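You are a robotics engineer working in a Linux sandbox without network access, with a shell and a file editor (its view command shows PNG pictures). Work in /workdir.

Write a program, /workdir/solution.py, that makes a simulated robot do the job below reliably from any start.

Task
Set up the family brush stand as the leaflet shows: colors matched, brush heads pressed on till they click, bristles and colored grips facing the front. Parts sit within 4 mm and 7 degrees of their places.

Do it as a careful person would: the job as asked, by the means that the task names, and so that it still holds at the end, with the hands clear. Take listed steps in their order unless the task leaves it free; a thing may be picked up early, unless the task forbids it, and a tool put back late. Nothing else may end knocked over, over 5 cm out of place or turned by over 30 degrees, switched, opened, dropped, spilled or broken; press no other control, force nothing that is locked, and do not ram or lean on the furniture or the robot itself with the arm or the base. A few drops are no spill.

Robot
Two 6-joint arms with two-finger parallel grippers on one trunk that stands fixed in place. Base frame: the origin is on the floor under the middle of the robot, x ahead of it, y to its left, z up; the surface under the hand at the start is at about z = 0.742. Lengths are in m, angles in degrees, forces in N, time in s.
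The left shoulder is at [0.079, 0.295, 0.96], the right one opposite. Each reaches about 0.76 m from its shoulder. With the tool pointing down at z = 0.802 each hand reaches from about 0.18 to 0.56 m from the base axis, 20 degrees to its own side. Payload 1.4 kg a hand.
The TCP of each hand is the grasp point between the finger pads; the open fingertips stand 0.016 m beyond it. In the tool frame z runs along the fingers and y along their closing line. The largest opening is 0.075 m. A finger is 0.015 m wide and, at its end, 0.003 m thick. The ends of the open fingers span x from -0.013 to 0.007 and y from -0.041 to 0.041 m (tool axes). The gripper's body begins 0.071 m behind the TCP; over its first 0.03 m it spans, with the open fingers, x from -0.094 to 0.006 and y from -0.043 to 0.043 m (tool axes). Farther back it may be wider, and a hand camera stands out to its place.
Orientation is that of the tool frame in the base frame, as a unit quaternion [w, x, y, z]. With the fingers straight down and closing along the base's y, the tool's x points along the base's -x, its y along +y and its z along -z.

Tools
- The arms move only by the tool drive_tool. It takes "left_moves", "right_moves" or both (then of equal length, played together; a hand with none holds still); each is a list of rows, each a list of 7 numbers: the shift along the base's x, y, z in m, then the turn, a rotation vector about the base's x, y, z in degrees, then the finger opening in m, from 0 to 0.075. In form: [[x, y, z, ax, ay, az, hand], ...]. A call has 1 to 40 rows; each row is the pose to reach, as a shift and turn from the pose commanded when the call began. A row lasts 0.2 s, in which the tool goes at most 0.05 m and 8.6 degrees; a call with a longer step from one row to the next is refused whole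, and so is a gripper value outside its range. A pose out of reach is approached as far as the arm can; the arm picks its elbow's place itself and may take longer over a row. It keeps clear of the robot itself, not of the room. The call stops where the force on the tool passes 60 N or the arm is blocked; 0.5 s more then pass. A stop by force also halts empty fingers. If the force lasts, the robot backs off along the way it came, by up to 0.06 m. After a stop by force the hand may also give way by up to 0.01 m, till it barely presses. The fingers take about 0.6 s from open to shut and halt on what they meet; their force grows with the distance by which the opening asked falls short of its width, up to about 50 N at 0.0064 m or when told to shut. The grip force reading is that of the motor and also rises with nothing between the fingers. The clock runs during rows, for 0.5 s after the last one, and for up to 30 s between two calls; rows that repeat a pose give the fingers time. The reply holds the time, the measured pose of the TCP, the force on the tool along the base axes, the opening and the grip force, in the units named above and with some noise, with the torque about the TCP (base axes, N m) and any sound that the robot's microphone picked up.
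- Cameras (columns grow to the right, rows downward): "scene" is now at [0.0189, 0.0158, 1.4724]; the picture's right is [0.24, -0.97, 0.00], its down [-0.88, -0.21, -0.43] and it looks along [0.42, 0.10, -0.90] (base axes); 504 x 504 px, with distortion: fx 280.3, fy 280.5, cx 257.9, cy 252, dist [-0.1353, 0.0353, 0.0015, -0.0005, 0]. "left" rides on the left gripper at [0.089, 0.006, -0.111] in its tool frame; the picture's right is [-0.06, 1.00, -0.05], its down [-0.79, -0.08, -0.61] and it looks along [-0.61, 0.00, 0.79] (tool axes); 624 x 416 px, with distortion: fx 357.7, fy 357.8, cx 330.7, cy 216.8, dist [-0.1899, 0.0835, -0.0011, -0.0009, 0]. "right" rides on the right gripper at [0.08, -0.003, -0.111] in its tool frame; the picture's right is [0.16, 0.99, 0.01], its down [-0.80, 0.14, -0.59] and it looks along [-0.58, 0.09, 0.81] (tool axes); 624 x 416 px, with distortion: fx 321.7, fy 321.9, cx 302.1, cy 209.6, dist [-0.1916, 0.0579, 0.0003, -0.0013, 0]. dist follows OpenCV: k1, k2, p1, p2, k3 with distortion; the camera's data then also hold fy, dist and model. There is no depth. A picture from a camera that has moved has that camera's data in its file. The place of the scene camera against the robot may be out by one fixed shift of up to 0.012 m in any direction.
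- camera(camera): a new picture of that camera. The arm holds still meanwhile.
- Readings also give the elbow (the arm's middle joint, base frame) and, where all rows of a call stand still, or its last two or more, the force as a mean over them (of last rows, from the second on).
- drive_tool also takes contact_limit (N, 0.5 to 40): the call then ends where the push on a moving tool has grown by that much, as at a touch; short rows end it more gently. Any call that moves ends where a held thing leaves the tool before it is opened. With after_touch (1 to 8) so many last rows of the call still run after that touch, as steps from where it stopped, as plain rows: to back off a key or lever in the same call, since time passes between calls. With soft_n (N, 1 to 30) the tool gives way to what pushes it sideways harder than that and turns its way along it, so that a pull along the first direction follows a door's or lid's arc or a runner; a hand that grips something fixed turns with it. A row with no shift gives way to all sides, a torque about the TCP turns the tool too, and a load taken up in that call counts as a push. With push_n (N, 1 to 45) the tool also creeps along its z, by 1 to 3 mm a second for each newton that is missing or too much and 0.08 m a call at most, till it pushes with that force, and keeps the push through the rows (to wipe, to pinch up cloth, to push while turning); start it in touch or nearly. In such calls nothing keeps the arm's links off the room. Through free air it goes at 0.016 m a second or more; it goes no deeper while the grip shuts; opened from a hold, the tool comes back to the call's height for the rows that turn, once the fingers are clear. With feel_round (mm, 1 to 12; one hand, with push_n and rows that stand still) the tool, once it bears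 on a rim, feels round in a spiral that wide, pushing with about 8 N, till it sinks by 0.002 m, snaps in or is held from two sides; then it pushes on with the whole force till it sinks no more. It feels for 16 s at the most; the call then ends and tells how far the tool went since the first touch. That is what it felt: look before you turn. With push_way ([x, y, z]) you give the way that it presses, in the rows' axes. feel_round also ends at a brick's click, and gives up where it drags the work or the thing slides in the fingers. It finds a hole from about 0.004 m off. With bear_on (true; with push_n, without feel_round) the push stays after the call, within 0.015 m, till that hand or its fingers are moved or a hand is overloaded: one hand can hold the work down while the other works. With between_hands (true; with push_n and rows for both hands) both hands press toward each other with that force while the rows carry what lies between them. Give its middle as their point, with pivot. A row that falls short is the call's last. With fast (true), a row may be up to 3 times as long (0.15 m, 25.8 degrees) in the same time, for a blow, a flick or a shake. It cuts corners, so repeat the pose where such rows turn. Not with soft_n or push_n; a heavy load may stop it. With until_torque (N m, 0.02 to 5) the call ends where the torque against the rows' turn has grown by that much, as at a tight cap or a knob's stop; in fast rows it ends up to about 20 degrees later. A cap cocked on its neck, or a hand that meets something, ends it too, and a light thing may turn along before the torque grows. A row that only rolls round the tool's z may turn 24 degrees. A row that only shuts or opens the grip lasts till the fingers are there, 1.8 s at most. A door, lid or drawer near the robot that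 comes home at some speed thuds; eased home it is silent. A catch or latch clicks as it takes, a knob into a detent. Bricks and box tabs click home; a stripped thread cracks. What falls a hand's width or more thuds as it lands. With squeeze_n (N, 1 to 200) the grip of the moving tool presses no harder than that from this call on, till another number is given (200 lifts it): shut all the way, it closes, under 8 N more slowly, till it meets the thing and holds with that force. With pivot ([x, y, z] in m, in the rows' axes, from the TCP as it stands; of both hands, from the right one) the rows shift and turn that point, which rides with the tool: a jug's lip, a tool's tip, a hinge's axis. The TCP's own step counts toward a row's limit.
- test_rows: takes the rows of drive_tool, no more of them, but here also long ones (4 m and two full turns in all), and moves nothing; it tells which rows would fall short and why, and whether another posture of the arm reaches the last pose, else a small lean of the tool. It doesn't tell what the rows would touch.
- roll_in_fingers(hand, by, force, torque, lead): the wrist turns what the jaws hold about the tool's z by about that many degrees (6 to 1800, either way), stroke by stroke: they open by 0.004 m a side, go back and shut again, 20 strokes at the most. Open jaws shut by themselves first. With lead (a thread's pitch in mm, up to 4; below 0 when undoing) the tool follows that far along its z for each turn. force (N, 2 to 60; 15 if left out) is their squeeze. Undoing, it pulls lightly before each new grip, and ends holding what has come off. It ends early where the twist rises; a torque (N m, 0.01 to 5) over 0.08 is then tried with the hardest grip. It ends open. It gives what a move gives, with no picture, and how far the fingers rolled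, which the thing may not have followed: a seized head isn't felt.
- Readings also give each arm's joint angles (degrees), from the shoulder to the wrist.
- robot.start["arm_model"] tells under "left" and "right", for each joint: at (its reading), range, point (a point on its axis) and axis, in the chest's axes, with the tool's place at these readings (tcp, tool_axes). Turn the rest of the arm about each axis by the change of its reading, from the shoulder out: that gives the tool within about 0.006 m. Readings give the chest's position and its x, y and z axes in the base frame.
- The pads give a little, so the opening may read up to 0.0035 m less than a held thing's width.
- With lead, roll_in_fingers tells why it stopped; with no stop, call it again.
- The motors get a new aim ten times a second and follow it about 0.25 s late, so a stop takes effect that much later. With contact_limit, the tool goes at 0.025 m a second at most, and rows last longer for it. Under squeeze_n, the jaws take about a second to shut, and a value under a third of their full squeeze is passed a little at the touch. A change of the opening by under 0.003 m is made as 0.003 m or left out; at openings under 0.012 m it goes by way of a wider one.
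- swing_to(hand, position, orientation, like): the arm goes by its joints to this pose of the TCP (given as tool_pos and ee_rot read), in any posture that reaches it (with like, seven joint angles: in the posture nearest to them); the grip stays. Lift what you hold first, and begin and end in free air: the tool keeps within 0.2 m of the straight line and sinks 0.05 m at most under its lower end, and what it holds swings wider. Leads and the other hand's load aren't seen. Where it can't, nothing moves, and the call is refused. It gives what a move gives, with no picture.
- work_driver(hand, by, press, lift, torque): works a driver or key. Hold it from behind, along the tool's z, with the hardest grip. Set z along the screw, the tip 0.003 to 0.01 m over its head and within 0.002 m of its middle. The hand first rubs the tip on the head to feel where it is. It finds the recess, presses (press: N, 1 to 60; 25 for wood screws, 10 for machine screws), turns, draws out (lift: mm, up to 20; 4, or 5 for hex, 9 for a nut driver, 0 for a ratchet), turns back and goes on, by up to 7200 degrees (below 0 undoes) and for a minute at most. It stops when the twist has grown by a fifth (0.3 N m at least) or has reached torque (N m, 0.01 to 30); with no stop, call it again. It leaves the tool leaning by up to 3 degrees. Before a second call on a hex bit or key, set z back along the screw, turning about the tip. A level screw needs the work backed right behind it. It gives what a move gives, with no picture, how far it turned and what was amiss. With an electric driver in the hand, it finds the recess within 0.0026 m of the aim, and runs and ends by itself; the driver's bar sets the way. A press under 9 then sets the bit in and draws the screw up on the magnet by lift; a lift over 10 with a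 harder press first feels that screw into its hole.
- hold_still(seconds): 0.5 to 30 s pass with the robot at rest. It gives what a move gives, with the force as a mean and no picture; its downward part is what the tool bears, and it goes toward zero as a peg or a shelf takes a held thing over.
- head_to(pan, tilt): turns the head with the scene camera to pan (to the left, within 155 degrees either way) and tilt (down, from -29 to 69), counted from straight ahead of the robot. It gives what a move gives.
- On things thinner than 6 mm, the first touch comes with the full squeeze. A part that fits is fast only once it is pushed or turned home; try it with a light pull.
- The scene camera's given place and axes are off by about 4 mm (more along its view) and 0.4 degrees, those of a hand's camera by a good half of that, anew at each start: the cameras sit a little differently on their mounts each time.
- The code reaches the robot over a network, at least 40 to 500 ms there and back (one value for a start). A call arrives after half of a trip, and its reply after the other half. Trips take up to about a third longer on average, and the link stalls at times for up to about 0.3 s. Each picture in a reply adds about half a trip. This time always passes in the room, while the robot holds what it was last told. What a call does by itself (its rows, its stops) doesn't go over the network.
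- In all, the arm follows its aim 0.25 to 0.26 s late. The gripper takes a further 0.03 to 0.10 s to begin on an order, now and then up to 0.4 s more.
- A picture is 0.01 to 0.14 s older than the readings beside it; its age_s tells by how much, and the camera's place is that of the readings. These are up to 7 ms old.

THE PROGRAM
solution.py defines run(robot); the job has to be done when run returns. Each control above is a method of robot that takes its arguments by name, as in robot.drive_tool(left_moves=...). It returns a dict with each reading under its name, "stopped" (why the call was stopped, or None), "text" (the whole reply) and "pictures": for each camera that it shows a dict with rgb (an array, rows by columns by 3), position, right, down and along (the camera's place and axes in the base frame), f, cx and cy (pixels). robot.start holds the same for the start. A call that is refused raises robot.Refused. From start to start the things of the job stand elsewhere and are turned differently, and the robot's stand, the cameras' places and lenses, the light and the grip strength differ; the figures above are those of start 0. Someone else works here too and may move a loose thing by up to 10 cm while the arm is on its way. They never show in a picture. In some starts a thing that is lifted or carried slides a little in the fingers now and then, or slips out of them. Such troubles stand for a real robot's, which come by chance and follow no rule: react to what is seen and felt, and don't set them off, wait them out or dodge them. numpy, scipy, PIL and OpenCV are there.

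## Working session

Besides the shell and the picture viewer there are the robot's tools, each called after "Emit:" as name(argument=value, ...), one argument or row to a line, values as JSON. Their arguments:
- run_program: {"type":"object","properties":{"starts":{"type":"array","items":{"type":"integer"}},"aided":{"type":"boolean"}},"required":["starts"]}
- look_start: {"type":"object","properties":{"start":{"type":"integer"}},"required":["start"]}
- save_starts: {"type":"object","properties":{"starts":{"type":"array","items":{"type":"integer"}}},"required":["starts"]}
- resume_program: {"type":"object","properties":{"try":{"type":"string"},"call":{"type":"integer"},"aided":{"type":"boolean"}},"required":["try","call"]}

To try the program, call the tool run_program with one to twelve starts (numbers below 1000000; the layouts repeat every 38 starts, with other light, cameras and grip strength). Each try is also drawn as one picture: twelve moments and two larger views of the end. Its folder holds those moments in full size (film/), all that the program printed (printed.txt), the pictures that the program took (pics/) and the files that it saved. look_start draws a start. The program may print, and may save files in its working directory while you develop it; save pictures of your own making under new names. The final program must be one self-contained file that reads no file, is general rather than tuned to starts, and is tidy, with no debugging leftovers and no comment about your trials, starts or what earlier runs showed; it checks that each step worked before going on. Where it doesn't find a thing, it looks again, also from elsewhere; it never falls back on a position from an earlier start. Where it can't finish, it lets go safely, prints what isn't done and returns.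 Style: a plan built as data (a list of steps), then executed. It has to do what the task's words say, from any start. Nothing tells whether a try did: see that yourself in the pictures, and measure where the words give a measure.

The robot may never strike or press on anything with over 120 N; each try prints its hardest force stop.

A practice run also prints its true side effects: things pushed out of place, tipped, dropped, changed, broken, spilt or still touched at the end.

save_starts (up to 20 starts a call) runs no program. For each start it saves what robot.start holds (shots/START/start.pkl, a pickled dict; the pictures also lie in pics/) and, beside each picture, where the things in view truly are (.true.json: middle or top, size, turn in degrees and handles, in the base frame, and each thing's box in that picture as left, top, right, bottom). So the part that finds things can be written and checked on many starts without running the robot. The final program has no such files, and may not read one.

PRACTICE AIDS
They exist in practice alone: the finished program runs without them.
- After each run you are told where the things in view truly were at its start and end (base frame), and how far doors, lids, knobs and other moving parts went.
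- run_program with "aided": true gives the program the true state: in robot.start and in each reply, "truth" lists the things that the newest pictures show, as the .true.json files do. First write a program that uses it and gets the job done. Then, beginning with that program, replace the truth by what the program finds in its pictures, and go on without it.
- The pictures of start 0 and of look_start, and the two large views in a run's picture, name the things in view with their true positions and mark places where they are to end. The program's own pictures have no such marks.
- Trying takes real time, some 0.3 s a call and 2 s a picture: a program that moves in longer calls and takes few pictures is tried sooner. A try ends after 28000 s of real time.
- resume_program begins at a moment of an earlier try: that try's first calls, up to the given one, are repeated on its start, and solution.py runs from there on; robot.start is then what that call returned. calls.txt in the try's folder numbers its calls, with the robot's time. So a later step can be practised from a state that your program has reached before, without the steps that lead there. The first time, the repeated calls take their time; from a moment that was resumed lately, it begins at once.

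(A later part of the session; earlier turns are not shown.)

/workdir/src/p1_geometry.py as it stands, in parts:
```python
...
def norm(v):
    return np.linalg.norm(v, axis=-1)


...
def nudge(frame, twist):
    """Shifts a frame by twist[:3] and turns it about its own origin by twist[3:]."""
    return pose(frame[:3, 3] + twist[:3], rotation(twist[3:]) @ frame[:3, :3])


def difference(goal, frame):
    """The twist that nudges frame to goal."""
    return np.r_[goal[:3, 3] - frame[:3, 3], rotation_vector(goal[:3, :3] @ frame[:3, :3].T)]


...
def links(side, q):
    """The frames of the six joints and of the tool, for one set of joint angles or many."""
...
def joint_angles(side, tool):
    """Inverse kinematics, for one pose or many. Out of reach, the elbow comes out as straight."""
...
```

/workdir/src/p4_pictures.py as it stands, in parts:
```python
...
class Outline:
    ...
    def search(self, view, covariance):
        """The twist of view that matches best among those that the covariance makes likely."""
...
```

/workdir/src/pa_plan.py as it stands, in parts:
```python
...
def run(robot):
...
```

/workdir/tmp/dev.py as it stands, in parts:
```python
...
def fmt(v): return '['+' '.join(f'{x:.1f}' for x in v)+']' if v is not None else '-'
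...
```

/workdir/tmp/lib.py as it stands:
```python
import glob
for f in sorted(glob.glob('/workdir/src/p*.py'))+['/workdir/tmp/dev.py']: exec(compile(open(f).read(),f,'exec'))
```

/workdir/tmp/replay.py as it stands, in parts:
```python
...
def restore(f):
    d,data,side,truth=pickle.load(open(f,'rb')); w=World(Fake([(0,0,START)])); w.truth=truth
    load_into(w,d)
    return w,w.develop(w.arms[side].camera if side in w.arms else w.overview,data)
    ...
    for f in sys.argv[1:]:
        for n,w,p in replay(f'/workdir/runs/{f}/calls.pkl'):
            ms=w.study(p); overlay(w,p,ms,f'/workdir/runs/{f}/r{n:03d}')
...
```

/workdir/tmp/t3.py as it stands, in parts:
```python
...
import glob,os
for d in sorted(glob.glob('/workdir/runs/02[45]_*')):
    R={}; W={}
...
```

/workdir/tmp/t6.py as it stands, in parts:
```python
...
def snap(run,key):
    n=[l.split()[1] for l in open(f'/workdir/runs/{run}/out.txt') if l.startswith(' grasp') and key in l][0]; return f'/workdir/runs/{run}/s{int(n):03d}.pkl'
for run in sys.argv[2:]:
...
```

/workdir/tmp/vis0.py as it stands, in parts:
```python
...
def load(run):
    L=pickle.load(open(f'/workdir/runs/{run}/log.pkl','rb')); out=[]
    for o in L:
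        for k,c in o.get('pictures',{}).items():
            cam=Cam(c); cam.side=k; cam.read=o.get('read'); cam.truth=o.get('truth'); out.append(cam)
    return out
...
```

Emit:
run_program(
  starts=[0,2,13,26,1,4,6,37],
  aided=true,
)

```text
start 0: the program ran to its end; ended at 1239 s after 613 calls; force stops 0; side effects: none; picture: runs/026_start0/film.png
truly, at the start (base frame, m): family brush stand middle [0.48, 0.104, 0.763], turned -88.0 degrees; pink toothbrush handle middle [0.41, 0.433, 0.83], turned 68.0 degrees; pink ring middle [0.416, -0.157, 0.75], turned 30.0 degrees; blue toothbrush handle middle [0.417, 0.373, 0.83], turned 4.0 degrees; blue ring middle [0.455, -0.221, 0.75], turned 125.0 degrees; green toothbrush handle middle [0.423, 0.314, 0.83], turned 24.0 degrees; green ring middle [0.41, -0.222, 0.75], turned -144.0 degrees; floss box middle [0.35, 0.494, 0.765], turned -61.0 degrees; gray drip saucer middle [0.332, -0.185, 0.753], turned -151.0 degrees; yellow rinsing cup middle [0.312, 0.346, 0.786], turned 98.0 degrees; brush head middle [0.478, -0.116, 0.783], turned -92.0 degrees; brush head middle [0.476, -0.174, 0.783], turned -89.0 degrees; brush head middle [0.469, -0.257, 0.783], turned -103.0 degrees; handle tray middle [0.352, 0.366, 0.75], turned -84.0 degrees; brush head tray middle [0.399, -0.187, 0.754], turned -98.0 degrees; toothbrush leaflet middle [0.739, 0.13, 0.874], turned -80.0 degrees
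truly, at the end (base frame, m): family brush stand middle [0.48, 0.104, 0.763], turned -88.0 degrees; pink toothbrush handle middle [0.476, 0.217, 0.85], turned -88.0 degrees; blue toothbrush handle middle [0.478, 0.164, 0.85], turned -92.0 degrees; blue ring middle [0.479, 0.164, 0.908], turned 168.0 degrees; green toothbrush handle middle [0.48, 0.112, 0.85], turned -88.0 degrees; green ring middle [0.48, 0.113, 0.908], turned -114.0 degrees; floss box middle [0.482, 0.065, 0.789], turned -88.0 degrees; gray drip saucer middle [0.483, 0.001, 0.773], turned -113.0 degrees; yellow rinsing cup middle [0.482, 0.002, 0.81], turned 60.0 degrees; brush head middle [0.479, 0.112, 0.949], turned -90.0 degrees; brush head middle [0.477, 0.164, 0.949], turned -81.0 degrees; brush head middle [0.474, 0.217, 0.949], turned -91.0 degrees; handle tray middle [0.352, 0.366, 0.75], turned -84.0 degrees; blue pajama top middle [0.516, 0.641, 0.771], its own corners (two of the hem, then the upper outer ends) [[0.54, 0.653, 0.754], [0.516, 0.659, 0.743], [0.445, 0.72, 0.743], [0.556, 0.545, 0.757]], the middle of its top edge [0.468, 0.616, 0.743], 22% lying open; brush head tray middle [0.399, -0.187, 0.754], turned -98.0 degrees

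start 2: the program ran to its end; ended at 1802 s after 697 calls; force stops 0; side effects: none; picture: runs/026_start2/film.png
truly, at the start (base frame, m): family brush stand middle [0.498, 0.17, 0.761], turned -8.0 degrees; pink toothbrush handle middle [0.497, 0.281, 0.828], turned 111.0 degrees; pink ring middle [0.346, -0.332, 0.744], turned 26.0 degrees; blue toothbrush handle middle [0.518, 0.399, 0.828], turned -121.0 degrees; blue ring middle [0.375, -0.129, 0.748], turned -12.0 degrees; green toothbrush handle middle [0.507, 0.34, 0.828], turned 75.0 degrees; green ring middle [0.402, -0.343, 0.744], turned 107.0 degrees; floss box middle [0.431, 0.407, 0.767], turned -98.0 degrees; gray drip saucer middle [0.296, -0.227, 0.751], turned 167.0 degrees; yellow rinsing cup middle [0.386, 0.322, 0.784], turned 47.0 degrees; brush head middle [0.433, -0.158, 0.784], turned -154.0 degrees; brush head middle [0.424, -0.217, 0.784], turned -152.0 degrees; brush head middle [0.384, -0.275, 0.78], turned -117.0 degrees; brush head tray middle [0.36, -0.208, 0.752], turned -99.0 degrees; handle tray middle [0.443, 0.352, 0.748], turned -100.0 degrees
truly, at the end (base frame, m): family brush stand middle [0.623, 0.309, 0.761], turned -9.0 degrees; pink toothbrush handle middle [0.512, 0.326, 0.848], turned -9.0 degrees; pink ring middle [0.511, 0.326, 0.906], turned 18.0 degrees; blue toothbrush handle middle [0.554, 0.184, 0.753], turned -68.0 degrees; green toothbrush handle middle [0.615, 0.311, 0.848], turned -9.0 degrees; floss box middle [0.662, 0.303, 0.787], turned 171.0 degrees; gray drip saucer middle [0.725, 0.293, 0.771], turned -168.0 degrees; yellow rinsing cup middle [0.723, 0.294, 0.808], turned 29.0 degrees; brush head middle [0.614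, 0.309, 0.946], turned -12.0 degrees; brush head middle [0.457, 0.145, 0.755], turned -71.0 degrees; brush head middle [0.383, -0.276, 0.781], turned -116.0 degrees; handle tray middle [0.483, 0.478, 0.748], turned -99.0 degrees; brush head tray middle [0.358, -0.208, 0.752], turned -99.0 degrees

start 13: the program ran to its end; ended at 1358 s after 703 calls; force stops 0; side effects: none; picture: runs/026_start13/film.png
truly, at the start (base frame, m): family brush stand middle [0.557, 0.024, 0.754], turned -135.0 degrees; pink toothbrush handle middle [0.551, 0.32, 0.821], turned -30.0 degrees; pink ring middle [0.485, -0.33, 0.741], turned 23.0 degrees; blue toothbrush handle middle [0.539, 0.378, 0.821], turned -150.0 degrees; blue ring middle [0.461, -0.223, 0.741], turned -54.0 degrees; green toothbrush handle middle [0.564, 0.261, 0.821], turned -74.0 degrees; green ring middle [0.447, -0.324, 0.741], turned 110.0 degrees; floss box middle [0.462, 0.345, 0.76], turned 15.0 degrees; gray drip saucer middle [0.55, -0.403, 0.741], turned -93.0 degrees; yellow rinsing cup middle [0.451, 0.274, 0.778], turned -27.0 degrees; brush head middle [0.556, -0.179, 0.774], turned -86.0 degrees; brush head middle [0.54, -0.258, 0.778], turned -86.0 degrees; brush head middle [0.544, -0.318, 0.778], turned -86.0 degrees; handle tray middle [0.488, 0.306, 0.741], turned -78.0 degrees; brush head tray middle [0.476, -0.263, 0.745], turned -86.0 degrees
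truly, at the end (base frame, m): family brush stand middle [0.558, 0.023, 0.754], turned -134.0 degrees; pink toothbrush handle middle [0.634, 0.104, 0.841], turned -134.0 degrees; pink ring middle [0.634, 0.104, 0.899], turned 83.0 degrees; blue toothbrush handle middle [0.598, 0.067, 0.841], turned -134.0 degrees; blue ring middle [0.598, 0.067, 0.899], turned -21.0 degrees; green toothbrush handle middle [0.563, 0.029, 0.841], turned -136.0 degrees; green ring middle [0.563, 0.03, 0.899], turned 145.0 degrees; floss box middle [0.53, -0.006, 0.78], turned 46.0 degrees; gray drip saucer middle [0.485, -0.052, 0.765], turned -5.0 degrees; yellow rinsing cup middle [0.486, -0.053, 0.802], turned -60.0 degrees; brush head middle [0.555, -0.176, 0.774], turned -87.0 degrees; brush head middle [0.633, 0.105, 0.94], turned -134.0 degrees; brush head middle [0.598, 0.068, 0.941], turned -135.0 degrees; handle tray middle [0.484, 0.306, 0.741], turned -78.0 degrees; brush head tray middle [0.475, -0.259, 0.745], turned -86.0 degrees

start 26: the program ran to its end; ended at 701 s after 403 calls; force stops 0; side effects: none; picture: runs/026_start26/film.png
truly, at the start (base frame, m): family brush stand middle [0.471, 0.021, 0.762], turned -30.0 degrees; pink toothbrush handle middle [0.494, 0.364, 0.829], turned 5.0 degrees; pink ring middle [0.42, -0.278, 0.749], turned -135.0 degrees; blue toothbrush handle middle [0.482, 0.306, 0.829], turned 62.0 degrees; blue ring middle [0.396, -0.213, 0.749], turned -99.0 degrees; green toothbrush handle middle [0.47, 0.247, 0.829], turned 10.0 degrees; green ring middle [0.347, -0.371, 0.745], turned 153.0 degrees; floss box middle [0.418, 0.329, 0.768], turned -37.0 degrees; gray drip saucer middle [0.342, -0.265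, 0.752], turned -44.0 degrees; yellow rinsing cup middle [0.352, 0.287, 0.785], turned -79.0 degrees; brush head middle [0.48, -0.2, 0.786], turned -89.0 degrees; brush head middle [0.481, -0.26, 0.786], turned -89.0 degrees; brush head middle [0.481, -0.32, 0.786], turned -89.0 degrees; brush head tray middle [0.417, -0.261, 0.753], turned -89.0 degrees; handle tray middle [0.418, 0.319, 0.749], turned -102.0 degrees
truly, at the end (base frame, m): family brush stand middle [0.471, 0.021, 0.762], turned -30.0 degrees; pink toothbrush handle middle [0.374, 0.079, 0.849], turned -30.0 degrees; pink ring middle [0.414, -0.301, 0.749], turned -137.0 degrees; blue toothbrush handle middle [0.419, 0.053, 0.849], turned -32.0 degrees; blue ring middle [0.391, -0.235, 0.749], turned -101.0 degrees; green toothbrush handle middle [0.464, 0.026, 0.849], turned -29.0 degrees; green ring middle [0.349, -0.393, 0.745], turned 136.0 degrees; floss box middle [0.506, 0.002, 0.788], turned 149.0 degrees; gray drip saucer middle [0.561, -0.031, 0.772], turned -66.0 degrees; yellow rinsing cup middle [0.56, -0.029, 0.809], turned -103.0 degrees; brush head middle [0.475, -0.226, 0.786], turned -91.0 degrees; brush head middle [0.474, -0.286, 0.786], turned -91.0 degrees; brush head middle [0.472, -0.346, 0.786], turned -91.0 degrees; handle tray middle [0.416, 0.318, 0.749], turned -101.0 degrees; brush head tray middle [0.41, -0.285, 0.753], turned -91.0 degrees; blue pajama top middle [0.598, 0.571, 0.77], its own corners (two of the hem, then the upper outer ends) [[0.622, 0.582, 0.753], [0.599, 0.59, 0.742], [0.532, 0.655, 0.742], [0.631, 0.473, 0.756]], the middle of its top edge [0.548, 0.55, 0.742], 22% lying open

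start 1: the program ran to its end; ended at 2199 s after 994 calls; force stops 0; side effects: none; picture: runs/026_start1/film.png
truly, at the start (base frame, m): family brush stand middle [0.565, 0.154, 0.755], turned -89.0 degrees; pink toothbrush handle middle [0.506, 0.475, 0.822], turned -59.0 degrees; pink ring middle [0.481, -0.152, 0.742], turned -152.0 degrees; blue toothbrush handle middle [0.515, 0.416, 0.822], turned -123.0 degrees; blue ring middle [0.489, -0.09, 0.742], turned -52.0 degrees; green toothbrush handle middle [0.525, 0.357, 0.822], turned -24.0 degrees; green ring middle [0.493, -0.248, 0.742], turned -63.0 degrees; floss box middle [0.421, 0.442, 0.761], turned -123.0 degrees; gray drip saucer middle [0.428, -0.16, 0.746], turned 7.0 degrees; yellow rinsing cup middle [0.408, 0.385, 0.778], turned 22.0 degrees; brush head middle [0.545, -0.121, 0.779], turned -97.0 degrees; brush head middle [0.538, -0.181, 0.779], turned -64.0 degrees; brush head middle [0.524, -0.228, 0.775], turned -109.0 degrees; handle tray middle [0.451, 0.406, 0.742], turned -81.0 degrees; brush head tray middle [0.475, -0.173, 0.746], turned -97.0 degrees
truly, at the end (base frame, m): family brush stand middle [0.604, 0.145, 0.755], turned -105.0 degrees; pink toothbrush handle middle [0.402, -0.144, 0.752], turned -91.0 degrees; pink ring middle [0.461, -0.144, 0.751], turned -91.0 degrees; blue toothbrush handle middle [0.619, 0.203, 0.842], turned -105.0 degrees; green toothbrush handle middle [0.606, 0.153, 0.842], turned -105.0 degrees; floss box middle [0.594, 0.107, 0.781], turned -104.0 degrees; gray drip saucer middle [0.577, 0.045, 0.766], turned 16.0 degrees; yellow rinsing cup middle [0.574, 0.044, 0.802], turned -38.0 degrees; brush head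 middle [0.502, -0.145, 0.753], turned -91.0 degrees; brush head middle [0.485, -0.168, 0.779], turned -77.0 degrees; brush head middle [0.46, -0.208, 0.775], turned -123.0 degrees; handle tray middle [0.452, 0.394, 0.742], turned -80.0 degrees; brush head tray middle [0.426, -0.145, 0.746], turned -111.0 degrees

start 4: the program ran to its end; ended at 1525 s after 932 calls; force stops 0; side effects: none; picture: runs/026_start4/film.png
truly, at the start (base frame, m): family brush stand middle [0.559, 0.076, 0.758], turned 160.0 degrees; pink toothbrush handle middle [0.513, 0.289, 0.825], turned 33.0 degrees; pink ring middle [0.423, -0.296, 0.745], turned 20.0 degrees; blue toothbrush handle middle [0.529, 0.408, 0.825], turned 11.0 degrees; blue ring middle [0.511, -0.171, 0.745], turned 54.0 degrees; green toothbrush handle middle [0.521, 0.348, 0.825], turned -19.0 degrees; green ring middle [0.469, -0.29, 0.745], turned 88.0 degrees; floss box middle [0.549, 0.481, 0.76], turned -72.0 degrees; gray drip saucer middle [0.444, -0.237, 0.749], turned -136.0 degrees; yellow rinsing cup middle [0.399, 0.324, 0.781], turned 9.0 degrees; brush head middle [0.534, -0.149, 0.778], turned -65.0 degrees; brush head middle [0.558, -0.236, 0.778], turned -87.0 degrees; brush head middle [0.576, -0.277, 0.782], turned -81.0 degrees; handle tray middle [0.457, 0.356, 0.745], turned -97.0 degrees; brush head tray middle [0.504, -0.228, 0.749], turned -81.0 degrees
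truly, at the end (base frame, m): family brush stand middle [0.564, 0.083, 0.758], turned 155.0 degrees; pink toothbrush handle middle [0.497, -0.008, 0.751], turned 91.0 degrees; pink ring middle [0.555, -0.008, 0.75], turned 91.0 degrees; blue toothbrush handle middle [0.632, 0.042, 0.848], turned 156.0 degrees; blue ring middle [0.643, 0.03, 0.903], turned 68.0 degrees; green toothbrush handle middle [0.571, 0.08, 0.845], turned 154.0 degrees; green ring middle [0.571, 0.08, 0.903], turned 109.0 degrees; floss box middle [0.528, 0.1, 0.784], turned 155.0 degrees; gray drip saucer middle [0.47, 0.127, 0.769], turned -115.0 degrees; yellow rinsing cup middle [0.471, 0.129, 0.805], turned -17.0 degrees; brush head middle [0.603, -0.009, 0.749], turned 85.0 degrees; brush head middle [0.558, -0.237, 0.778], turned -87.0 degrees; brush head middle [0.576, -0.277, 0.782], turned -81.0 degrees; handle tray middle [0.455, 0.357, 0.745], turned -98.0 degrees; brush head tray middle [0.504, -0.228, 0.749], turned -81.0 degrees

start 6: the program ran to its end; ended at 2087 s after 898 calls; force stops 1, the hardest at 60 N; side effects: tb blue on the floor; tb blue ring on the floor; tb head on the floor; picture: runs/026_start6/film.png
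truly, at the start (base frame, m): family brush stand middle [0.438, 0.124, 0.761], turned -63.0 degrees; pink toothbrush handle middle [0.406, 0.415, 0.828], turned -91.0 degrees; pink ring middle [0.364, -0.11, 0.748], turned -67.0 degrees; blue toothbrush handle middle [0.398, 0.475, 0.828], turned 107.0 degrees; blue ring middle [0.381, -0.191, 0.748], turned 71.0 degrees; green toothbrush handle middle [0.415, 0.356, 0.828], turned 30.0 degrees; green ring middle [0.338, -0.248, 0.748], turned 91.0 degrees; floss box middle [0.257, 0.423, 0.767], turned 91.0 degrees; gray drip saucer middle [0.324, -0.148, 0.752], turned -31.0 degrees; yellow rinsing cup middle [0.293, 0.352, 0.784], turned -4.0 degrees; brush head middle [0.431, -0.107, 0.781], turned -75.0 degrees; brush head middle [0.423, -0.189, 0.785], turned -97.0 degrees; brush head middle [0.423, -0.233, 0.781], turned -98.0 degrees; brush head tray middle [0.36, -0.181, 0.752], turned -97.0 degrees; handle tray middle [0.342, 0.406, 0.748], turned -82.0 degrees
truly, at the end (base frame, m): family brush stand middle [0.558, 0.149, 0.761], turned -77.0 degrees; pink toothbrush handle middle [0.547, 0.261, 0.849], turned -77.0 degrees; green toothbrush handle middle [0.571, 0.156, 0.849], turned -77.0 degrees; green ring middle [0.582, 0.155, 0.906], turned 125.0 degrees; floss box middle [0.568, 0.109, 0.787], turned -77.0 degrees; brush head middle [0.588, 0.155, 0.946], turned -78.0 degrees; brush head middle [0.435, -0.263, 0.781], turned -96.0 degrees; brush head tray middle [0.368, -0.217, 0.752], turned -95.0 degrees; toothbrush leaflet middle [0.739, 0.076, 0.873], turned -97.0 degrees; handle tray middle [0.341, 0.405, 0.748], turned -82.0 degrees

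start 37: the program ran to its end; ended at 1619 s after 909 calls; force stops 0; side effects: none; picture: runs/026_start37/film.png
truly, at the start (base frame, m): family brush stand middle [0.557, -0.058, 0.759], turned -97.0 degrees; pink toothbrush handle middle [0.592, 0.316, 0.826], turned 87.0 degrees; pink ring middle [0.455, -0.278, 0.746], turned -94.0 degrees; blue toothbrush handle middle [0.607, 0.258, 0.826], turned 50.0 degrees; blue ring middle [0.45, -0.336, 0.746], turned -65.0 degrees; green toothbrush handle middle [0.621, 0.199, 0.826], turned -28.0 degrees; green ring middle [0.544, -0.436, 0.746], turned 79.0 degrees; floss box middle [0.495, 0.268, 0.765], turned 149.0 degrees; gray drip saucer middle [0.396, -0.33, 0.749], turned -115.0 degrees; yellow rinsing cup middle [0.526, 0.192, 0.782], turned 137.0 degrees; brush head middle [0.515, -0.29, 0.782], turned -66.0 degrees; brush head middle [0.515, -0.35, 0.782], turned -57.0 degrees; brush head middle [0.515, -0.41, 0.782], turned -90.0 degrees; brush head tray middle [0.452, -0.35, 0.75], turned -90.0 degrees; handle tray middle [0.544, 0.242, 0.746], turned -76.0 degrees
truly, at the end (base frame, m): family brush stand middle [0.557, -0.058, 0.759], turned -97.0 degrees; pink toothbrush handle middle [0.57, 0.053, 0.846], turned -95.0 degrees; pink ring middle [0.57, 0.053, 0.904], turned -125.0 degrees; blue toothbrush handle middle [0.564, 0.001, 0.846], turned -97.0 degrees; green toothbrush handle middle [0.557, -0.05, 0.846], turned -98.0 degrees; floss box middle [0.552, -0.098, 0.785], turned 82.0 degrees; gray drip saucer middle [0.543, -0.161, 0.769], turned -73.0 degrees; yellow rinsing cup middle [0.541, -0.159, 0.806], turned 104.0 degrees; brush head middle [0.569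, 0.053, 0.945], turned -92.0 degrees; brush head middle [0.562, 0.001, 0.944], turned -99.0 degrees; brush head middle [0.556, -0.049, 0.944], turned -96.0 degrees; brush head tray middle [0.445, -0.349, 0.75], turned -93.0 degrees; handle tray middle [0.534, 0.243, 0.746], turned -75.0 degrees
```

```bash
cd /workdir; cat > tmp/ev.py <<'E'
# ev.py run... : events from out.txt merged with unintended true moves
import sys,pickle,re,glob,numpy as np
for d in sorted(sum([glob.glob('/workdir/runs/'+a) for a in sys.argv[1:]],[])):
    print('==',d[14:]); L=pickle.load(open(d+'/calls.pkl','rb')); last={}; ev=[]
    for n,(name,kw,o) in enumerate(L):
        for t in o.get('truth',[]) if name in('camera','start') else []:
            if 'size' in t and t['name'].split()[-1] in('stand','tray'):
                v=np.r_[np.array(t['centre'][:2])*1000,t['yaw']]; k=t['name'].split()[-2]
                if k in last and np.abs(v-last[k][1]).max()>2.5: ev.append((n,f"MOVED {k} {last[k][0]}-{n} {np.round(v-last[k][1])}")); last[k]=[n,v]
                last.setdefault(k,[n,v])[0]=n
    n=0; done=[]
    for l in open(d+'/out.txt'):
        m=re.search(r'^\s*(?:[a-zA-Z_#]+ )*(\d+) ',l)
        if m and not l.lstrip().startswith(('wide','gap','inspect')): n=int(m.group(1))
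        if l.startswith('DONE'): ev.append((n,'D:'+''.join(x[0] for x in l.split(' est')[0].split()[3:])+str(n)))
        elif re.search('TROUBLE|BLOCKED|##|Stopped|Error|may not',l): ev.append((n,re.sub(r"[\[\]']|work_on, |advance, ",'',l.strip().replace("'",''))[:110]))
    out=[]
    for _,e in sorted(ev,key=lambda x:x[0]):
        if not out or out[-1]!=e: out.append(e)
    print(' | '.join(out[:int(__import__('os').environ.get('N',34))]))
E
python3 tmp/ev.py '026_*'
```

```text
== 026_start0
D:f62 | D:s90 | D:c125 | D:gh158 | D:bh193 | D:ph232 | D:gr262 | D:br297 | D:pr337 | D:ph341 | D:bh345 | D:gh349 | ## 399 heard: snap | D:h405 | ## 445 heard: snap | D:h451 | ## 520 heard: snap | D:h526 | D:ph534 | D:bh582 | D:gh594 | D:h596 | D:h598 | D:h600 | D:pr602 | D:br604 | D:gr606 | D:f608 | D:s610 | D:c612 | Stopped because the head does not face the front. Not done: everything still in place; hands clear
== 026_start1
D:f68 | D:s98 | D:c129 | D:gh174 | MOVED brush 239-243 [15.  1. -6.] | D:bh329 | MOVED handle 339-341 [-3. -2.  0.] | D:ph369 | BLOCKED 395 pink ring 7.9 for 0 | D:pr412 | BLOCKED 445 blue ring 6.3 for 0 | D:br457 | MOVED head 464-472 [ 5. -2.  2.] | BLOCKED 523 green ring 7.0 for 0 | D:gr550 | D:ph581 | D:bh585 | D:gh589 | MOVED head 605-607 [-4.  0.  1.] | ## 628 heard: snap | ## stopped 628 stopped in row 4 (left hand): the arm was blocked; the commanded pose is now the measured one | TROUBLE 629 the left arm was stopped: stopped in row 4 (left hand): the arm was blocked; the commanded pose is | BLOCKED 662 head 77.8 for -0.5 | MOVED brush 652-666 [ 24. -10. -10.] | TROUBLE 680 neither hand can bring the head to its place plan_carry | BLOCKED 736 head 2.7 for -0.5 | MOVED handle 746-748 [ 3. -4.  1.] | MOVED handle 748-756 [ 1. -6.  0.] | BLOCKED 790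 head 18.2 for -0.5 | MOVED head 780-794 [  8. -11.  -1.] | TROUBLE 809 the head is not where it was read_turn | TROUBLE 832 the fingers missed the head grasp, grasp | MOVED head 825-836 [8. 6. 3.] | TROUBLE 851 the fingers missed the head grasp, grasp
== 026_start13
D:f82 | D:s113 | D:c158 | D:ph240 | D:bh270 | MOVED handle 283-285 [-4.  0.  0.] | D:gh317 | MOVED head 324-332 [1. 4. 0.] | D:pr383 | BLOCKED 407 blue ring 6.7 for 0 | D:br424 | D:gr464 | D:ph469 | D:bh473 | D:gh477 | ## 559 heard: snap | D:h565 | ## 642 heard: snap | D:h689 | TROUBLE 692 neither hand can bring the head to its place plan_carry | TROUBLE 694 neither hand can bring the head to its place plan_carry | TROUBLE 696 neither hand can bring the head to its place plan_carry | TROUBLE 698 neither hand can bring the head to its place plan_carry | TROUBLE 700 neither hand can bring the head to its place plan_carry | TROUBLE 702 neither hand can bring the head to its place plan_carry | Stopped because neither hand can bring the head to its place. Not done: heads pressed on, bristles to the fron
== 026_start2
D:f72 | TROUBLE 74 the saucer is not where it was grasp, grasp, confirm | TROUBLE 90 the saucer is not where it was grasp, grasp, confirm | D:s122 | D:c171 | D:gh205 | D:bh255 | D:ph311 | D:gr360 | D:br398 | D:pr434 | D:ph462 | D:bh466 | D:gh470 | ## 513 heard: snap | D:h519 | ## stopped 559 stopped in row 4 (right hand): the arm was blocked; the commanded pose is now the measured one | TROUBLE 560 the right arm was stopped: stopped in row 4 (right hand): the arm was blocked; the commanded pose  | MOVED brush 550-563 [ 26.  63. -16.] | MOVED handle 550-563 [30. 66. -9.] | MOVED brush 563-565 [ 9. 25.  9.] | MOVED handle 563-565 [-1.  9.  3.] | BLOCKED 595 head 109.3 for -0.5 | ## 597 heard: thud | MOVED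 brush 583-599 [ 8. 31. 13.] | MOVED handle 583-599 [-2. 22.  7.] | MOVED brush 638-640 [68. 20. -7.] | MOVED handle 638-640 [13. 28.  0.] | MOVED brush 642-644 [14.  0.  0.] | TROUBLE 668 neither hand can bring the head to its place plan_carry | TROUBLE 690 neither hand can bring the head to its place plan_carry | TROUBLE 692 neither hand can bring the head to its place plan_carry | TROUBLE 694 neither hand can bring the head to its place plan_carry | TROUBLE 696 neither hand can bring the head to its place plan_carry
== 026_start26
D:f111 | D:s159 | D:c203 | D:gh238 | D:bh279 | D:ph311 | TROUBLE 324 the fingers missed the green ring grasp, grasp | MOVED head 317-328 [8. 0. 2.] | TROUBLE 341 the fingers missed the green ring grasp, grasp | MOVED head 334-345 [-4. -8. -1.] | TROUBLE 358 the fingers missed the green ring grasp, grasp | MOVED head 351-362 [ 1. -4.  0.] | TROUBLE 375 the fingers missed the green ring grasp, grasp | MOVED head 368-379 [-5. -8. -1.] | TROUBLE 383 the green ring is not where it was grasp, grasp, confirm | TROUBLE 398 the fingers missed the green ring grasp, grasp | Stopped because the fingers missed the green ring. Not done: rings onto their handles; grips still to the fron | MOVED head 391-402 [-7. -4. -2.]
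== 026_start37
D:f114 | D:s136 | D:c180 | D:ph248 | MOVED handle 258-260 [-6. -1.  1.] | D:bh383 | MOVED handle 398-400 [-4.  2.  0.] | D:gh456 | MOVED head 462-468 [-1.  3.  0.] | D:pr499 | D:br529 | TROUBLE 542 the fingers missed the green ring grasp, grasp | MOVED head 535-546 [-7. -2. -2.] | TROUBLE 548 the green ring is not where it was grasp, grasp, confirm | BLOCKED 581 green ring 6.3 for 0 | D:gr595 | D:ph633 | D:bh637 | D:gh672 | ## 730 heard: snap | D:h736 | MOVED head 746-748 [ 3. -2. -1.] | ## 777 heard: snap | D:h783 | ## 816 heard: snap | D:h822 | D:ph843 | D:bh865 | D:gh887 | D:h890 | D:h893 | D:h895 | D:pr897 | D:br899
== 026_start4
D:f77 | D:s126 | D:c159 | BLOCKED 198 pink handle 16.0 for 11 | BLOCKED 212 pink handle 16.1 for 11 | BLOCKED 243 pink handle 15.7 for 11 | BLOCKED 274 pink handle 15.9 for 11 | D:ph358 | D:bh443 | D:gh517 | D:pr594 | BLOCKED 692 blue ring 5.4 for 0 | D:br711 | D:gr754 | D:ph759 | D:bh763 | D:gh767 | ## stopped 854 stopped in row 4 (left hand): the arm was blocked; the commanded pose is now the measured one | TROUBLE 855 the left arm was stopped: stopped in row 4 (left hand): the arm was blocked; the commanded pose is | ## stopped 893 stopped in row 17 (left hand): the arm was blocked (forearm on something outside); the commande | Stopped because it found no way there; nothing moved. Not done: heads pressed on, bristles to the front; every | MOVED brush 879-896 [ 5.  7. -5.]
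== 026_start6
D:f75 | D:s100 | D:c143 | BLOCKED 186 green handle 17.1 for 11 | BLOCKED 218 green handle 10.8 for 0 | BLOCKED 248 green handle 10.8 for 0 | D:gh297 | D:bh338 | D:ph375 | D:gr419 | D:br451 | D:pr487 | D:ph491 | D:bh495 | D:gh499 | ## 541 heard: snap | D:h547 | MOVED head 559-567 [ 0. -3. -1.] | MOVED head 567-569 [-3.  3.  1.] | ## 597 heard: snap | ## stopped 597 stopped in row 3 (left hand): the force on the tool passed its limit at 60 N (the readings are  | TROUBLE 598 the left arm was stopped: stopped in row 3 (left hand): the force on the tool passed its limit at  | ## 602 heard: thud | ## stopped 602 stopped in row 35 (left hand): the held thing left the tool; the commanded pose is now the meas | MOVED brush 601-607 [120.  25. -14.] | MOVED head 633-635 [ 2. -6.  1.] | MOVED head 635-644 [-1. -3.  0.] | BLOCKED 663 head 22.9 for -0.5 | MOVED head 653-667 [  9. -22.   0.] | TROUBLE 684 the head is not where it was read_turn | BLOCKED 740 head 5.4 for -0.5 | ## stopped 764 stopped in row 26 (left hand): the held thing left the tool; the commanded pose is now the meas | TROUBLE 765 the left arm was stopped: stopped in row 26 (left hand): the held thing left the tool; the command | MOVED head 763-769 [ 1. -5.  1.]
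```

```bash
cd /workdir/tmp && cat > calls.py <<'E'
# calls.py run a b [name...]
from replay import *
L=pickle.load(open(glob.glob('/workdir/runs/'+sys.argv[1])[-1]+'/calls.pkl','rb'))
for n in range(int(sys.argv[2]),int(sys.argv[3])+1):
    name,kw,o=L[n]; s='left' if 'left_moves' in kw or kw.get('camera',kw.get('hand'))=='left' else 'right'; line=f'{n} {name[:3]}'
    if s+'_tool_pos' in o:
        r=kw.get(s+'_moves',[[0]*7]); line+=f" {len(r)} {fmt(np.array(r[-1][:3])*1000)} p{fmt(np.array(o[s+'_tool_pos'])*1000)} F{np.round(o[s+'_force']).astype(int)} g{o[s+'_finger_gap']*1000:.1f}"
    tp=np.array(o.get(s+'_tool_pos',[0,0,0])) if s+'_tool_pos' in o else tp if 'tp' in dir() else np.zeros(3)
    for k in sys.argv[4:]:
        c=[t for t in o.get('truth',[]) if k in t['name'] and 'size' in t and ('tray' in k)==('tray' in t['name'])]
        if c and name=='camera':
            t=min(c,key=lambda t:norm(t['centre']-tp)); line+=f" {k}{np.round(np.r_[t['centre'][:2],t['foot_top_z'][0]]*1000).astype(int)} y{t['yaw']:.0f} t{t['tilt']}"
    print(line,*[l[:40] for l in o['text'].splitlines() if l.startswith('heard')],(o.get('stopped') or '')[:70])
E
python3 calls.py 026_start2 545 562 'brush head' 'blue tooth'; python3 calls.py 026_start4 841 857 'brush head' 'pink tooth'; python3 calls.py 026_start6 584 601 'brush head' 'blue tooth'; python3 calls.py 026_start1 615 630 'brush head' 'pink tooth'
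```

```text
545 dri 3 [0.1 -0.2 -0.1] p[426.8 177.4 967.9] F[ 0  0 -1] g13.1 
546 dri 3 [0.5 -0.3 -0.3] p[426.0 177.9 971.0] F[ 0 -1  0] g13.1 
547 dri 4 [0.7 -0.3 0.4] p[427.3 177.2 970.3] F[ 0 -1 -1] g13.1 
548 cam brush head[439 177 935] y-7 t1 blue tooth[438 179 764] y-7 t0 
549 dri 8 [-1.7 -0.3 -14.3] p[428.1 178.7 960.0] F[1 1 1] g13.1 
550 cam brush head[439 178 925] y-7 t1 blue tooth[439 179 764] y-7 t0 
551 dri 2 [0.0 0.0 0.0] p[428.6 179.0 959.8] F[1 0 2] g13.1 
552 dri 4 [-6.7 -9.8 -30.7] p[427.1 178.9 957.3] F[-1 -1  3] g13.1 
553 dri 4 [-8.5 -12.8 -28.4] p[426.4 177.9 954.9] F[0 0 6] g13.1 
554 dri 4 [-9.6 -14.0 -28.0] p[425.3 176.7 951.7] F[ 0  0 10] g13.1 
555 dri 4 [-10.3 -14.8 -26.5] p[423.6 175.0 942.5] F[ 0  0 13] g13.1 
556 dri 4 [-11.2 -15.8 -29.8] p[424.8 176.3 937.8] F[ 0  1 18] g13.1 
557 dri 4 [-13.3 -18.0 -22.8] p[424.8 175.8 935.7] F[-2 -1 21] g13.1 
558 dri 4 [-13.1 -17.8 -18.5] p[423.9 175.3 928.8] F[ 0  1 24] g13.1 
559 dri 4 [-11.5 -16.9 -16.3] p[425.4 175.1 942.9] F[-2 -2  3] g13.1 stopped in row 4 (right hand): the arm was blocked; the commanded pose
560 swi 1 [0.0 0.0 0.0] p[426.5 177.0 948.6] F[-1 -1  2] g13.1 
561 dri 11 [1.6 1.3 33.7] p[424.1 172.3 976.0] F[-4 -3 -2] g13.1 
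562 dri 22 [-5.3 -94.8 -184.8] p[464.7 128.9 908.0] F[-3 -3 13] g13.1 
841 dri 4 [0.1 0.2 -0.0] p[658.7 33.9 964.0] F[ 0  0 -1] g13.6 
842 dri 4 [0.2 0.4 0.1] p[658.7 34.0 964.3] F[ 2 -1  2] g13.6 
843 dri 4 [0.1 0.0 -0.0] p[659.3 34.1 965.3] F[-3  2 -2] g13.6 
844 dri 4 [-0.0 -0.0 -0.1] p[660.1 33.3 967.9] F[0 0 0] g13.6 
845 dri 6 [-0.5 -1.4 -8.3] p[661.9 32.0 962.1] F[ 2 -1  1] g13.6 
846 cam brush head[667  38 922] y158 t1 pink tooth[665  36 761] y160 t1 
847 dri 2 [0.0 0.0 0.0] p[661.9 32.0 962.3] F[ 2 -1  1] g13.4 
848 dri 5 [-13.1 7.1 -43.9] p[661.4 32.8 958.8] F[ 0 -1  4] g13.4 
849 dri 4 [-16.6 7.8 -35.7] p[658.3 35.8 956.0] F[-1  1  7] g13.4 
850 dri 4 [-17.4 8.3 -32.5] p[656.5 35.8 946.5] F[-1  1  9] g13.4 
851 dri 5 [-20.0 9.4 -36.6] p[660.9 31.7 943.4] F[ 1 -1 16] g13.4 
852 dri 4 [-25.1 11.4 -30.8] p[658.1 30.6 938.5] F[ 0  0 18] g13.4 
853 dri 4 [-22.2 10.5 -23.5] p[657.6 31.1 935.8] F[-2  1 22] g13.4 
854 dri 4 [-23.5 11.2 -20.9] p[656.2 34.2 946.9] F[-4  1  2] g13.4 stopped in row 4 (left hand): the arm was blocked; the commanded pose 
855 swi 1 [0.0 0.0 0.0] p[658.6 33.5 951.1] F[2 0 1] g13.4 
856 dri 11 [4.3 0.5 27.7] p[656.1 36.7 973.6] F[-3  2 -2] g13.4 
857 dri 14 [-66.1 -89.8 -179.6] p[668.6 -19.7 940.4] F[-1  8 15] g13.9 
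584 cam brush head[ 423 -231  744] y-98 t0 blue tooth[409 179 764] y-63 t0 
585 dri 8 [-2.6 0.3 -22.7] p[403.0 179.5 950.1] F[0 0 2] g13.6 
586 cam brush head[407 179 925] y-60 t3 blue tooth[410 179 764] y-63 t0 
587 dri 2 [0.0 0.0 0.0] p[403.0 179.4 950.1] F[0 0 1] g13.3 
588 dri 4 [-12.2 4.8 -9.6] p[402.3 180.0 949.2] F[-1  1  2] g13.3 
589 dri 4 [-15.8 5.3 -16.3] p[401.8 181.4 947.5] F[0 0 6] g13.3 
590 dri 4 [-16.3 5.5 -15.4] p[400.9 181.8 945.5] F[-1  0 10] g13.3 
591 dri 4 [-16.6 5.6 -13.9] p[396.0 184.0 937.9] F[ 0  0 12] g13.3 
592 dri 4 [-14.8 5.0 -16.4] p[398.8 182.4 935.5] F[ 0  0 15] g13.3 
593 dri 4 [-20.2 6.7 -11.9] p[397.0 183.9 929.9] F[ 0  0 20] g13.3 
594 dri 4 [-16.4 5.5 -10.9] p[397.4 183.8 928.7] F[-1 -1 23] g13.3 
595 dri 4 [-19.7 6.4 -7.0] p[396.9 183.9 927.6] F[ 0 -1 25] g13.3 
596 dri 4 [-17.8 6.0 -5.3] p[396.3 183.9 926.8] F[ 0 -1 29] g13.3 
597 dri 4 [-17.7 5.7 -3.8] p[399.3 181.9 933.2] F[0 0 4] g13.3 heard: snap stopped in row 3 (left hand): the force on the tool passed its limit a
598 swi 1 [0.0 0.0 0.0] p[400.4 181.4 934.9] F[0 1 2] g13.3 
599 dri 11 [2.9 -0.0 46.4] p[396.2 183.9 961.8] F[ 0 -1 -2] g13.3 
600 dri 19 [-80.8 -76.9 -191.3] p[394.6 117.0 927.2] F[-11   4  45] g13.3 
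601 cam brush head[393 119 925] y-55 t12 blue tooth[407 136 780] y-58 t12 
615 cam brush head[ 527 -227  738] y-107 t0 pink tooth[585 266 758] y-93 t0 
616 dri 8 [-2.8 -0.2 -26.1] p[581.3 271.3 936.9] F[0 0 0] g14.0 
617 cam brush head[583 267 919] y-94 t0 pink tooth[585 266 758] y-93 t0 
618 dri 2 [0.0 0.0 0.0] p[581.4 271.4 936.9] F[1 1 1] g13.7 
619 dri 4 [-11.4 2.2 -10.7] p[580.5 271.6 935.8] F[-1 -1  3] g13.7 
620 dri 4 [-14.9 2.7 -22.1] p[578.9 272.0 934.2] F[-1  0  5] g13.7 
621 dri 4 [-16.1 2.6 -21.2] p[577.9 272.5 931.8] F[-1 -1  9] g13.7 
622 dri 4 [-16.7 2.7 -20.2] p[575.6 273.1 923.3] F[ 0  0 12] g13.7 
623 dri 4 [-16.9 2.8 -24.0] p[578.7 272.7 921.4] F[ 0 -1 18] g13.7 
624 dri 4 [-21.1 2.2 -17.1] p[576.5 271.8 918.3] F[ 0  0 22] g13.7 
625 dri 4 [-18.7 2.8 -15.6] p[575.8 272.5 912.3] F[ 0 -1 25] g13.7 
626 dri 4 [-18.2 3.0 -13.5] p[575.8 272.5 910.9] F[ 1  0 28] g13.7 
627 dri 4 [-20.4 2.5 -10.7] p[575.3 272.1 909.5] F[ 0 -1 31] g13.7 
628 dri 4 [-19.9 2.7 -9.1] p[579.7 271.9 919.4] F[1 0 3] g13.7 heard: snap stopped in row 4 (left hand): the arm was blocked; the commanded pose 
629 swi 1 [0.0 0.0 0.0] p[581.1 270.4 921.8] F[ 0 -1  1] g13.7 
630 dri 9 [3.0 -1.1 50.0] p[577.2 270.3 942.8] F[ 0  0 -2] g13.7 
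```

```bash
cd /workdir/runs; sed -n '/DONE 519/,/TROUBLE 560/p' 026_start2/out.txt | cut -c1-230 | tail -12; sed -n '/DONE 767/,/TROUBLE 855/p' 026_start4/out.txt | cut -c1-230 | tail -11;
```

```text
    530 r head(193,0.84,0.69,1) [-0.8 -3.6 3.7 -0.1] 
    534 r head(106,0.93,0.78,1) [-1.3 -3.0 3.3 0.0] 
   gap 13.3 in hand [0.0 0.9 0.2 -1.2 0.1 -0.5]
    536 r head(105,0.93,0.77,1) [-0.7 -4.1 3.5 -0.1] 
 insert 536 head ending 0,0
    539 r bluehandle(63,0.62,1.51,1) head(105,0.92,0.47,1) [-1.5 -3.8 5.1 -0.3] [-0.8 -2.7 4.0 -1.1] est[6.0 2.5 44.3 1.4 -0.9 -0.3] true[6.2 2.5 43.0 -1.0] tilt 1,0
    541 r bluehandle(142,0.73,1.54,1) head(105,0.94,0.47,0) [-0.8 -2.9 4.6 -0.2] [-0.8 -1.8 4.0 -1.1] est[-0.5 -1.8 15.9 -0.6 0.9 -0.2] true[0.2 -0.5 15.0 -1.0] tilt 2,1
    548 r bluehandle(126,0.77,1.60,1) head(106,0.93,0.46,0) [-1.7 -3.2 4.7 -0.8] [-0.8 -2.8 4.0 -1.1] est[0.4 -0.4 25.9 0.4 -0.2 0.2] true[1.2 -0.5 25.0 0.0] tilt 1,0
    wide blue ring 2.13,37->2.23 [-1.2 0.1 0.3 0.3 -2.2 0.4]
    550 r bluehandle(132,0.75,1.62,9) head(106,0.94,0.46,0) [-0.8 -3.1 3.9 -0.8] [-1.7 -2.8 4.0 -1.2] est[1.2 0.8 15.1 0.6 -0.4 0.2] true[0.2 0.5 15.0 0.0] tilt 1,0
   ## stopped 559 stopped in row 4 (right hand): the arm was blocked; the commanded pose is now the measured one
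TROUBLE 560 the right arm was stopped: stopped in row 4 (right hand): the arm was blocked; the commanded pose is now the measured one ['work_on', 'advance', 'press', 'bear', 'send']
    812 l head(92,0.77,0.58,17) [-3.2 -3.2 6.7 1.1] 
   gap 13.7 in hand [1.2 -0.4 -0.0 2.5 1.0 -0.0]
    814 l head(97,0.85,0.81,12) [-3.3 -2.4 6.4 1.0] 
 insert 814 head ending 0,0
    816 l pinkhandle(64,0.80,0.80,3) head(93,0.89,0.74,5) [-2.1 -1.1 6.5 0.7] [-2.8 -1.5 7.0 0.5] est[-2.2 7.0 31.7 0.1 0.7 0.4] true[-2.5 6.6 32.0 -1.0] tilt 1,0
    818 l pinkhandle(66,0.82,0.85,8) head(95,0.88,0.71,4) [-2.8 -1.4 6.8 0.6] [-2.8 -1.5 7.0 0.5] est[2.7 4.5 27.1 -0.3 -0.4 0.3] true[2.5 4.6 27.0 -1.0] tilt 0,0
    827 l pinkhandle(73,0.78,1.03,2) head(94,0.88,0.72,1) [-1.7 -0.7 6.8 0.6] [-2.9 -1.6 7.0 0.5] est[0.4 -0.6 16.5 -1.7 0.3 -0.7] true[-0.6 -0.4 16.0 -2.0] tilt 2,0
    836 l pinkhandle(72,0.76,1.06,3) head(94,0.86,0.70,1) [-2.2 -2.1 6.7 0.0] [-2.8 -1.6 7.0 0.5] est[1.2 0.1 15.0 -1.6 -0.1 -0.3] true[0.5 1.6 15.0 -1.0] tilt 1,0
    846 l pinkhandle(57,0.77,1.03,8) head(94,0.88,0.70,1) [-2.3 -1.4 5.9 0.9] [-3.7 -0.7 6.5 0.5] est[3.3 -1.4 14.1 -2.0 -0.7 -0.4] true[1.4 0.6 15.0 -2.0] tilt 1,1
   ## stopped 854 stopped in row 4 (left hand): the arm was blocked; the commanded pose is now the measured one
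TROUBLE 855 the left arm was stopped: stopped in row 4 (left hand): the arm was blocked; the commanded pose is now the measured one ['work_on', 'advance', 'press', 'bear', 'send']
```

```bash
cd /workdir/tmp && cat > t3.py <<'E'
from replay import *
import os
for d in sorted(glob.glob('/workdir/runs/02[46]_*')):
    L=pickle.load(open(d+'/calls.pkl','rb'))
    for n,(name,kw,o) in enumerate(L):
        if kw.get('squeeze_n')==200 and os.path.exists(f'{d}/s{n-1:03d}.pkl'):
            w,p=restore(f'{d}/s{n-1:03d}.pkl'); a=p.camera.arm; s=a.side; C=links(s,a.command)[-1]; q=a.q; out=[]
            for m in range(n+1,n+16):
                nm,kw,o=L[m]
                if nm!='drive_tool': break
                C=nudge(C,np.array(kw[s+'_moves'][-1][:6])*[1e3,1e3,1e3,1,1,1]); c=joint_angles(s,C)
                if not o['stopped']: q=np.delete(o[s+'_joint angles'],2)
                e=difference(C,links(s,q)[-1])
                out.append(f"F{4*(m-n)}/{o[s+'_force'][2]:.0f} e{np.round(c-q).astype(int)} d{norm(e[:3]):.0f},{norm(e[3:]):.0f}")
                if o['stopped'] or 'heard' in o['text']: break
            print(d[-8:],n,s[0],'q',np.round(q).astype(int),*out[-2:],'snap'*('heard' in o['text']),(o['stopped'] or '')[8:50])
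E
python3 t3.py
```

```text
4_start3 423 r q [31 43 64 44 97 12] F32/27 e[ 0 10  7 11 -1  0] d157,28 F36/29 e[ 0 11  7 13 -1  0] d170,32 snap 
4_start3 467 r q [ 29  28  86  34  80 -15] F16/13 e[0 5 4 6 2 0] d79,14 F20/15 e[0 6 4 8 2 0] d97,18 snap 
4_start3 502 r q [ 28  32  76  63  64 -80] F16/16 e[0 4 3 1 3 0] d50,8 F20/15 e[0 5 3 1 4 0] d59,10 snap 
4_start9 399 r q [ 37  46  55  53  73 -27] F32/29 e[ 0 11  7 13  4  0] d164,31 F36/30 e[ 0 12  7 15  5  0] d178,35 snap 
4_start9 441 r q [ 42  37  71  46  77 -20] F32/29 e[ 0 10  8 13  4  0] d159,31 F36/30 e[ 0 11  9 15  4  0] d173,35 snap 
4_start9 484 r q [50 27 86 38 92  5] F32/29 e[ 0 10  8 14  0  0] d158,32 F36/31 e[ 0 11  8 17  0  0] d172,36 snap 
6_start0 392 l q [ 21  20  95  34  73 -33] F24/20 e[ 0  7  5 11  4  0] d114,23 F28/23 e[ 0  7  6 12  4  0] d128,26 snap 
6_start0 438 l q [ 10  12 112  19  60 -40] F24/20 e[ 0  6  5 13  6  0] d124,25 F28/23 e[ 0  7  6 15  7  0] d139,29 snap 
6_start0 513 l q [ 11  18  96  40  84 -16] F24/19 e[0 6 5 7 1 0] d89,17 F28/22 e[0 6 5 8 1 0] d98,20 snap 
6_start1 618 l q [ -4  33  85  28  57 -43] F36/31 e[ 0 11  9 18 12  0] d208,40 F40/3 e[ 0 13 10 20 13  0] d229,45 snap in row 4 (left hand): the arm was blocked;
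_start13 556 l q [18 50 55 34 86 -4] F8/6 e[0 3 1 7 1 0] d60,11 F12/9 e[0 5 2 9 1 0] d91,16 snap 
_start13 638 l q [22 45 63 32 85 -6] F12/9 e[ 0  5  2  8  1 -1] d86,15 F16/13 e[ 0  6  4 11  1 -1] d115,20 snap 
6_start2 505 l q [ 29  36  75  64 135  79] F28/25 e[  0   8   5   2 -13   0] d104,19 F32/26 e[  0   8   5   3 -14   0] d111,21 snap 
6_start2 551 r q [ 46  48  59  29  62 -22] F28/24 e[ 0 10  7 18  7  0] d198,36 F32/3 e[ 0 12  8 20  8  0] d224,41  in row 4 (right hand): the arm was blocked
_start37 727 r q [ 37  47  62  24 102  11] F8/7 e[ 0  3  2  6 -1  0] d67,11 F12/9 e[ 0  5  3  9 -1  0] d100,17 snap 
_start37 774 r q [ 39  52  48  46 127  45] F8/5 e[ 0  3  2  3 -2  1] d48,8 F12/11 e[ 0  4  3  6 -4  0] d76,13 snap 
_start37 813 r q [ 24  38  71  33  79 -14] F8/5 e[0 2 2 4 0 0] d49,9 F12/9 e[0 4 3 6 0 0] d78,14 snap 
6_start4 847 l q [23 57 44 27 84 -3] F24/22 e[ 0  9  9 18  3 -1] d215,36 F28/2 e[ 0 11 10 21  3 -1] d248,42  in row 4 (left hand): the arm was blocked;
6_start6 531 l q [ 17  14 105  37  62 -45] F36/32 e[ 0  9  7 12  8  0] d138,29 F40/32 e[ 0  9  7 14  9  0] d147,32 snap 
6_start6 587 l q [ 18  -5 128  16  86  -6] F36/29 e[ 0  7  9 21  0  0] d179,38 F40/4 e[ 0  8 10 24  1  0] d197,42 snap in row 3 (left hand): the force on the too
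```

```bash
cd /workdir/runs; grep -l push_n */calls.txt; grep -h push_n */calls.txt | cut -c1-250 | head; ls ../tmp | grep -v '\.py$' | head -30; python3 - <<'E'
import pickle
L=pickle.load(open('/workdir/runs/026_start2/calls.pkl','rb')); print(L[559][2]['text'][:900]); print(L[559][1])
L=pickle.load(open('/workdir/runs/026_start6/calls.pkl','rb')); print(L[597][2]['stopped'])
E
```

```text
R.pkl
a.png
acc.pkl
b.png
c.png
d1.txt
d2.txt
f1.txt
f2.2.txt
f2.txt
fit_cup.png
fit_floss.png
fit_handle.png
fit_head.png
fit_ring.png
fit_saucer.png
fit_tray.png
mont0.png
mont1.png
mont2.png
poses.pkl
poses2.pkl
stand.pkl
t3.txt
t6a.txt
t6b.txt
time_s: 979.2
left_tool_pos: [0.2887, 0.4403, 1.0217]
left_ee_rot: [0.209, -0.242, 0.945, 0.062]
left_force: [0.1, -0.4, -0.3]
left_mean force: [1.16, 0.43, 1.09]
left_ft_torque: [0.02, 0.01, 0.02]
left_finger_gap: 0.0299
left_finger_force: 0.0
left_joint angles: [-31.2, -13.9, 0.0, 108.2, 60.4, 89.9, -2.5]
left_elbow: [0.0229, 0.278, 1.2161]
right_tool_pos: [0.4254, 0.1751, 0.9429]
right_ee_rot: [0.319, -0.578, 0.69, 0.296]
right_force: [-2.0, -1.7, 2.6]
right_mean force: [0.04, 0.74, 26.79]
right_ft_torque: [-0.07, -0.02, -0.04]
right_finger_gap: 0.0131
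right_finger_force: 57.3
right_joint angles: [46.4, 45.9, 0.0, 60.4, 28.2, 62.2, -21.7]
right_elbow: [0.205, -0.148, 1.1441]
right joints allow a turn about the tool's z of: [140.0, -90.0]
chest position: [0.0, -0.0001, 0.96]
chest axes: [[1.0, 0.0, 0.0], [0.0, 1.0, 0.0], [0.0, 0.0, 1.0]]
head pan, tilt: [2.9, 58.1]
stops so far: 1
stop
{'right_moves': [[-0.011478089054431337, -0.0168708466093192, -0.016317492243671496, -4.226608339160349, 2.4287610363202474, -0.014640503838207853, 0.0], [-0.011478089054431337, -0.0168708466093192, -0.016317492243671496, -4.226608339160349, 2.4287610363202474, -0.014640503838207853, 0.0], [-0.011478089054431337, -0.0168708466093192, -0.016317492243671496, -4.226608339160349, 2.4287610363202474, -0.014640503838207853, 0.0], [-0.011478089054431337, -0.0168708466093192, -0.016317492243671496, -4.226608339160349, 2.4287610363202474, -0.014640503838207853, 0.0]]}
stopped in row 3 (left hand): the force on the tool passed its limit at 60 N (the readings are from after the stop); the commanded pose is now the measured one
```

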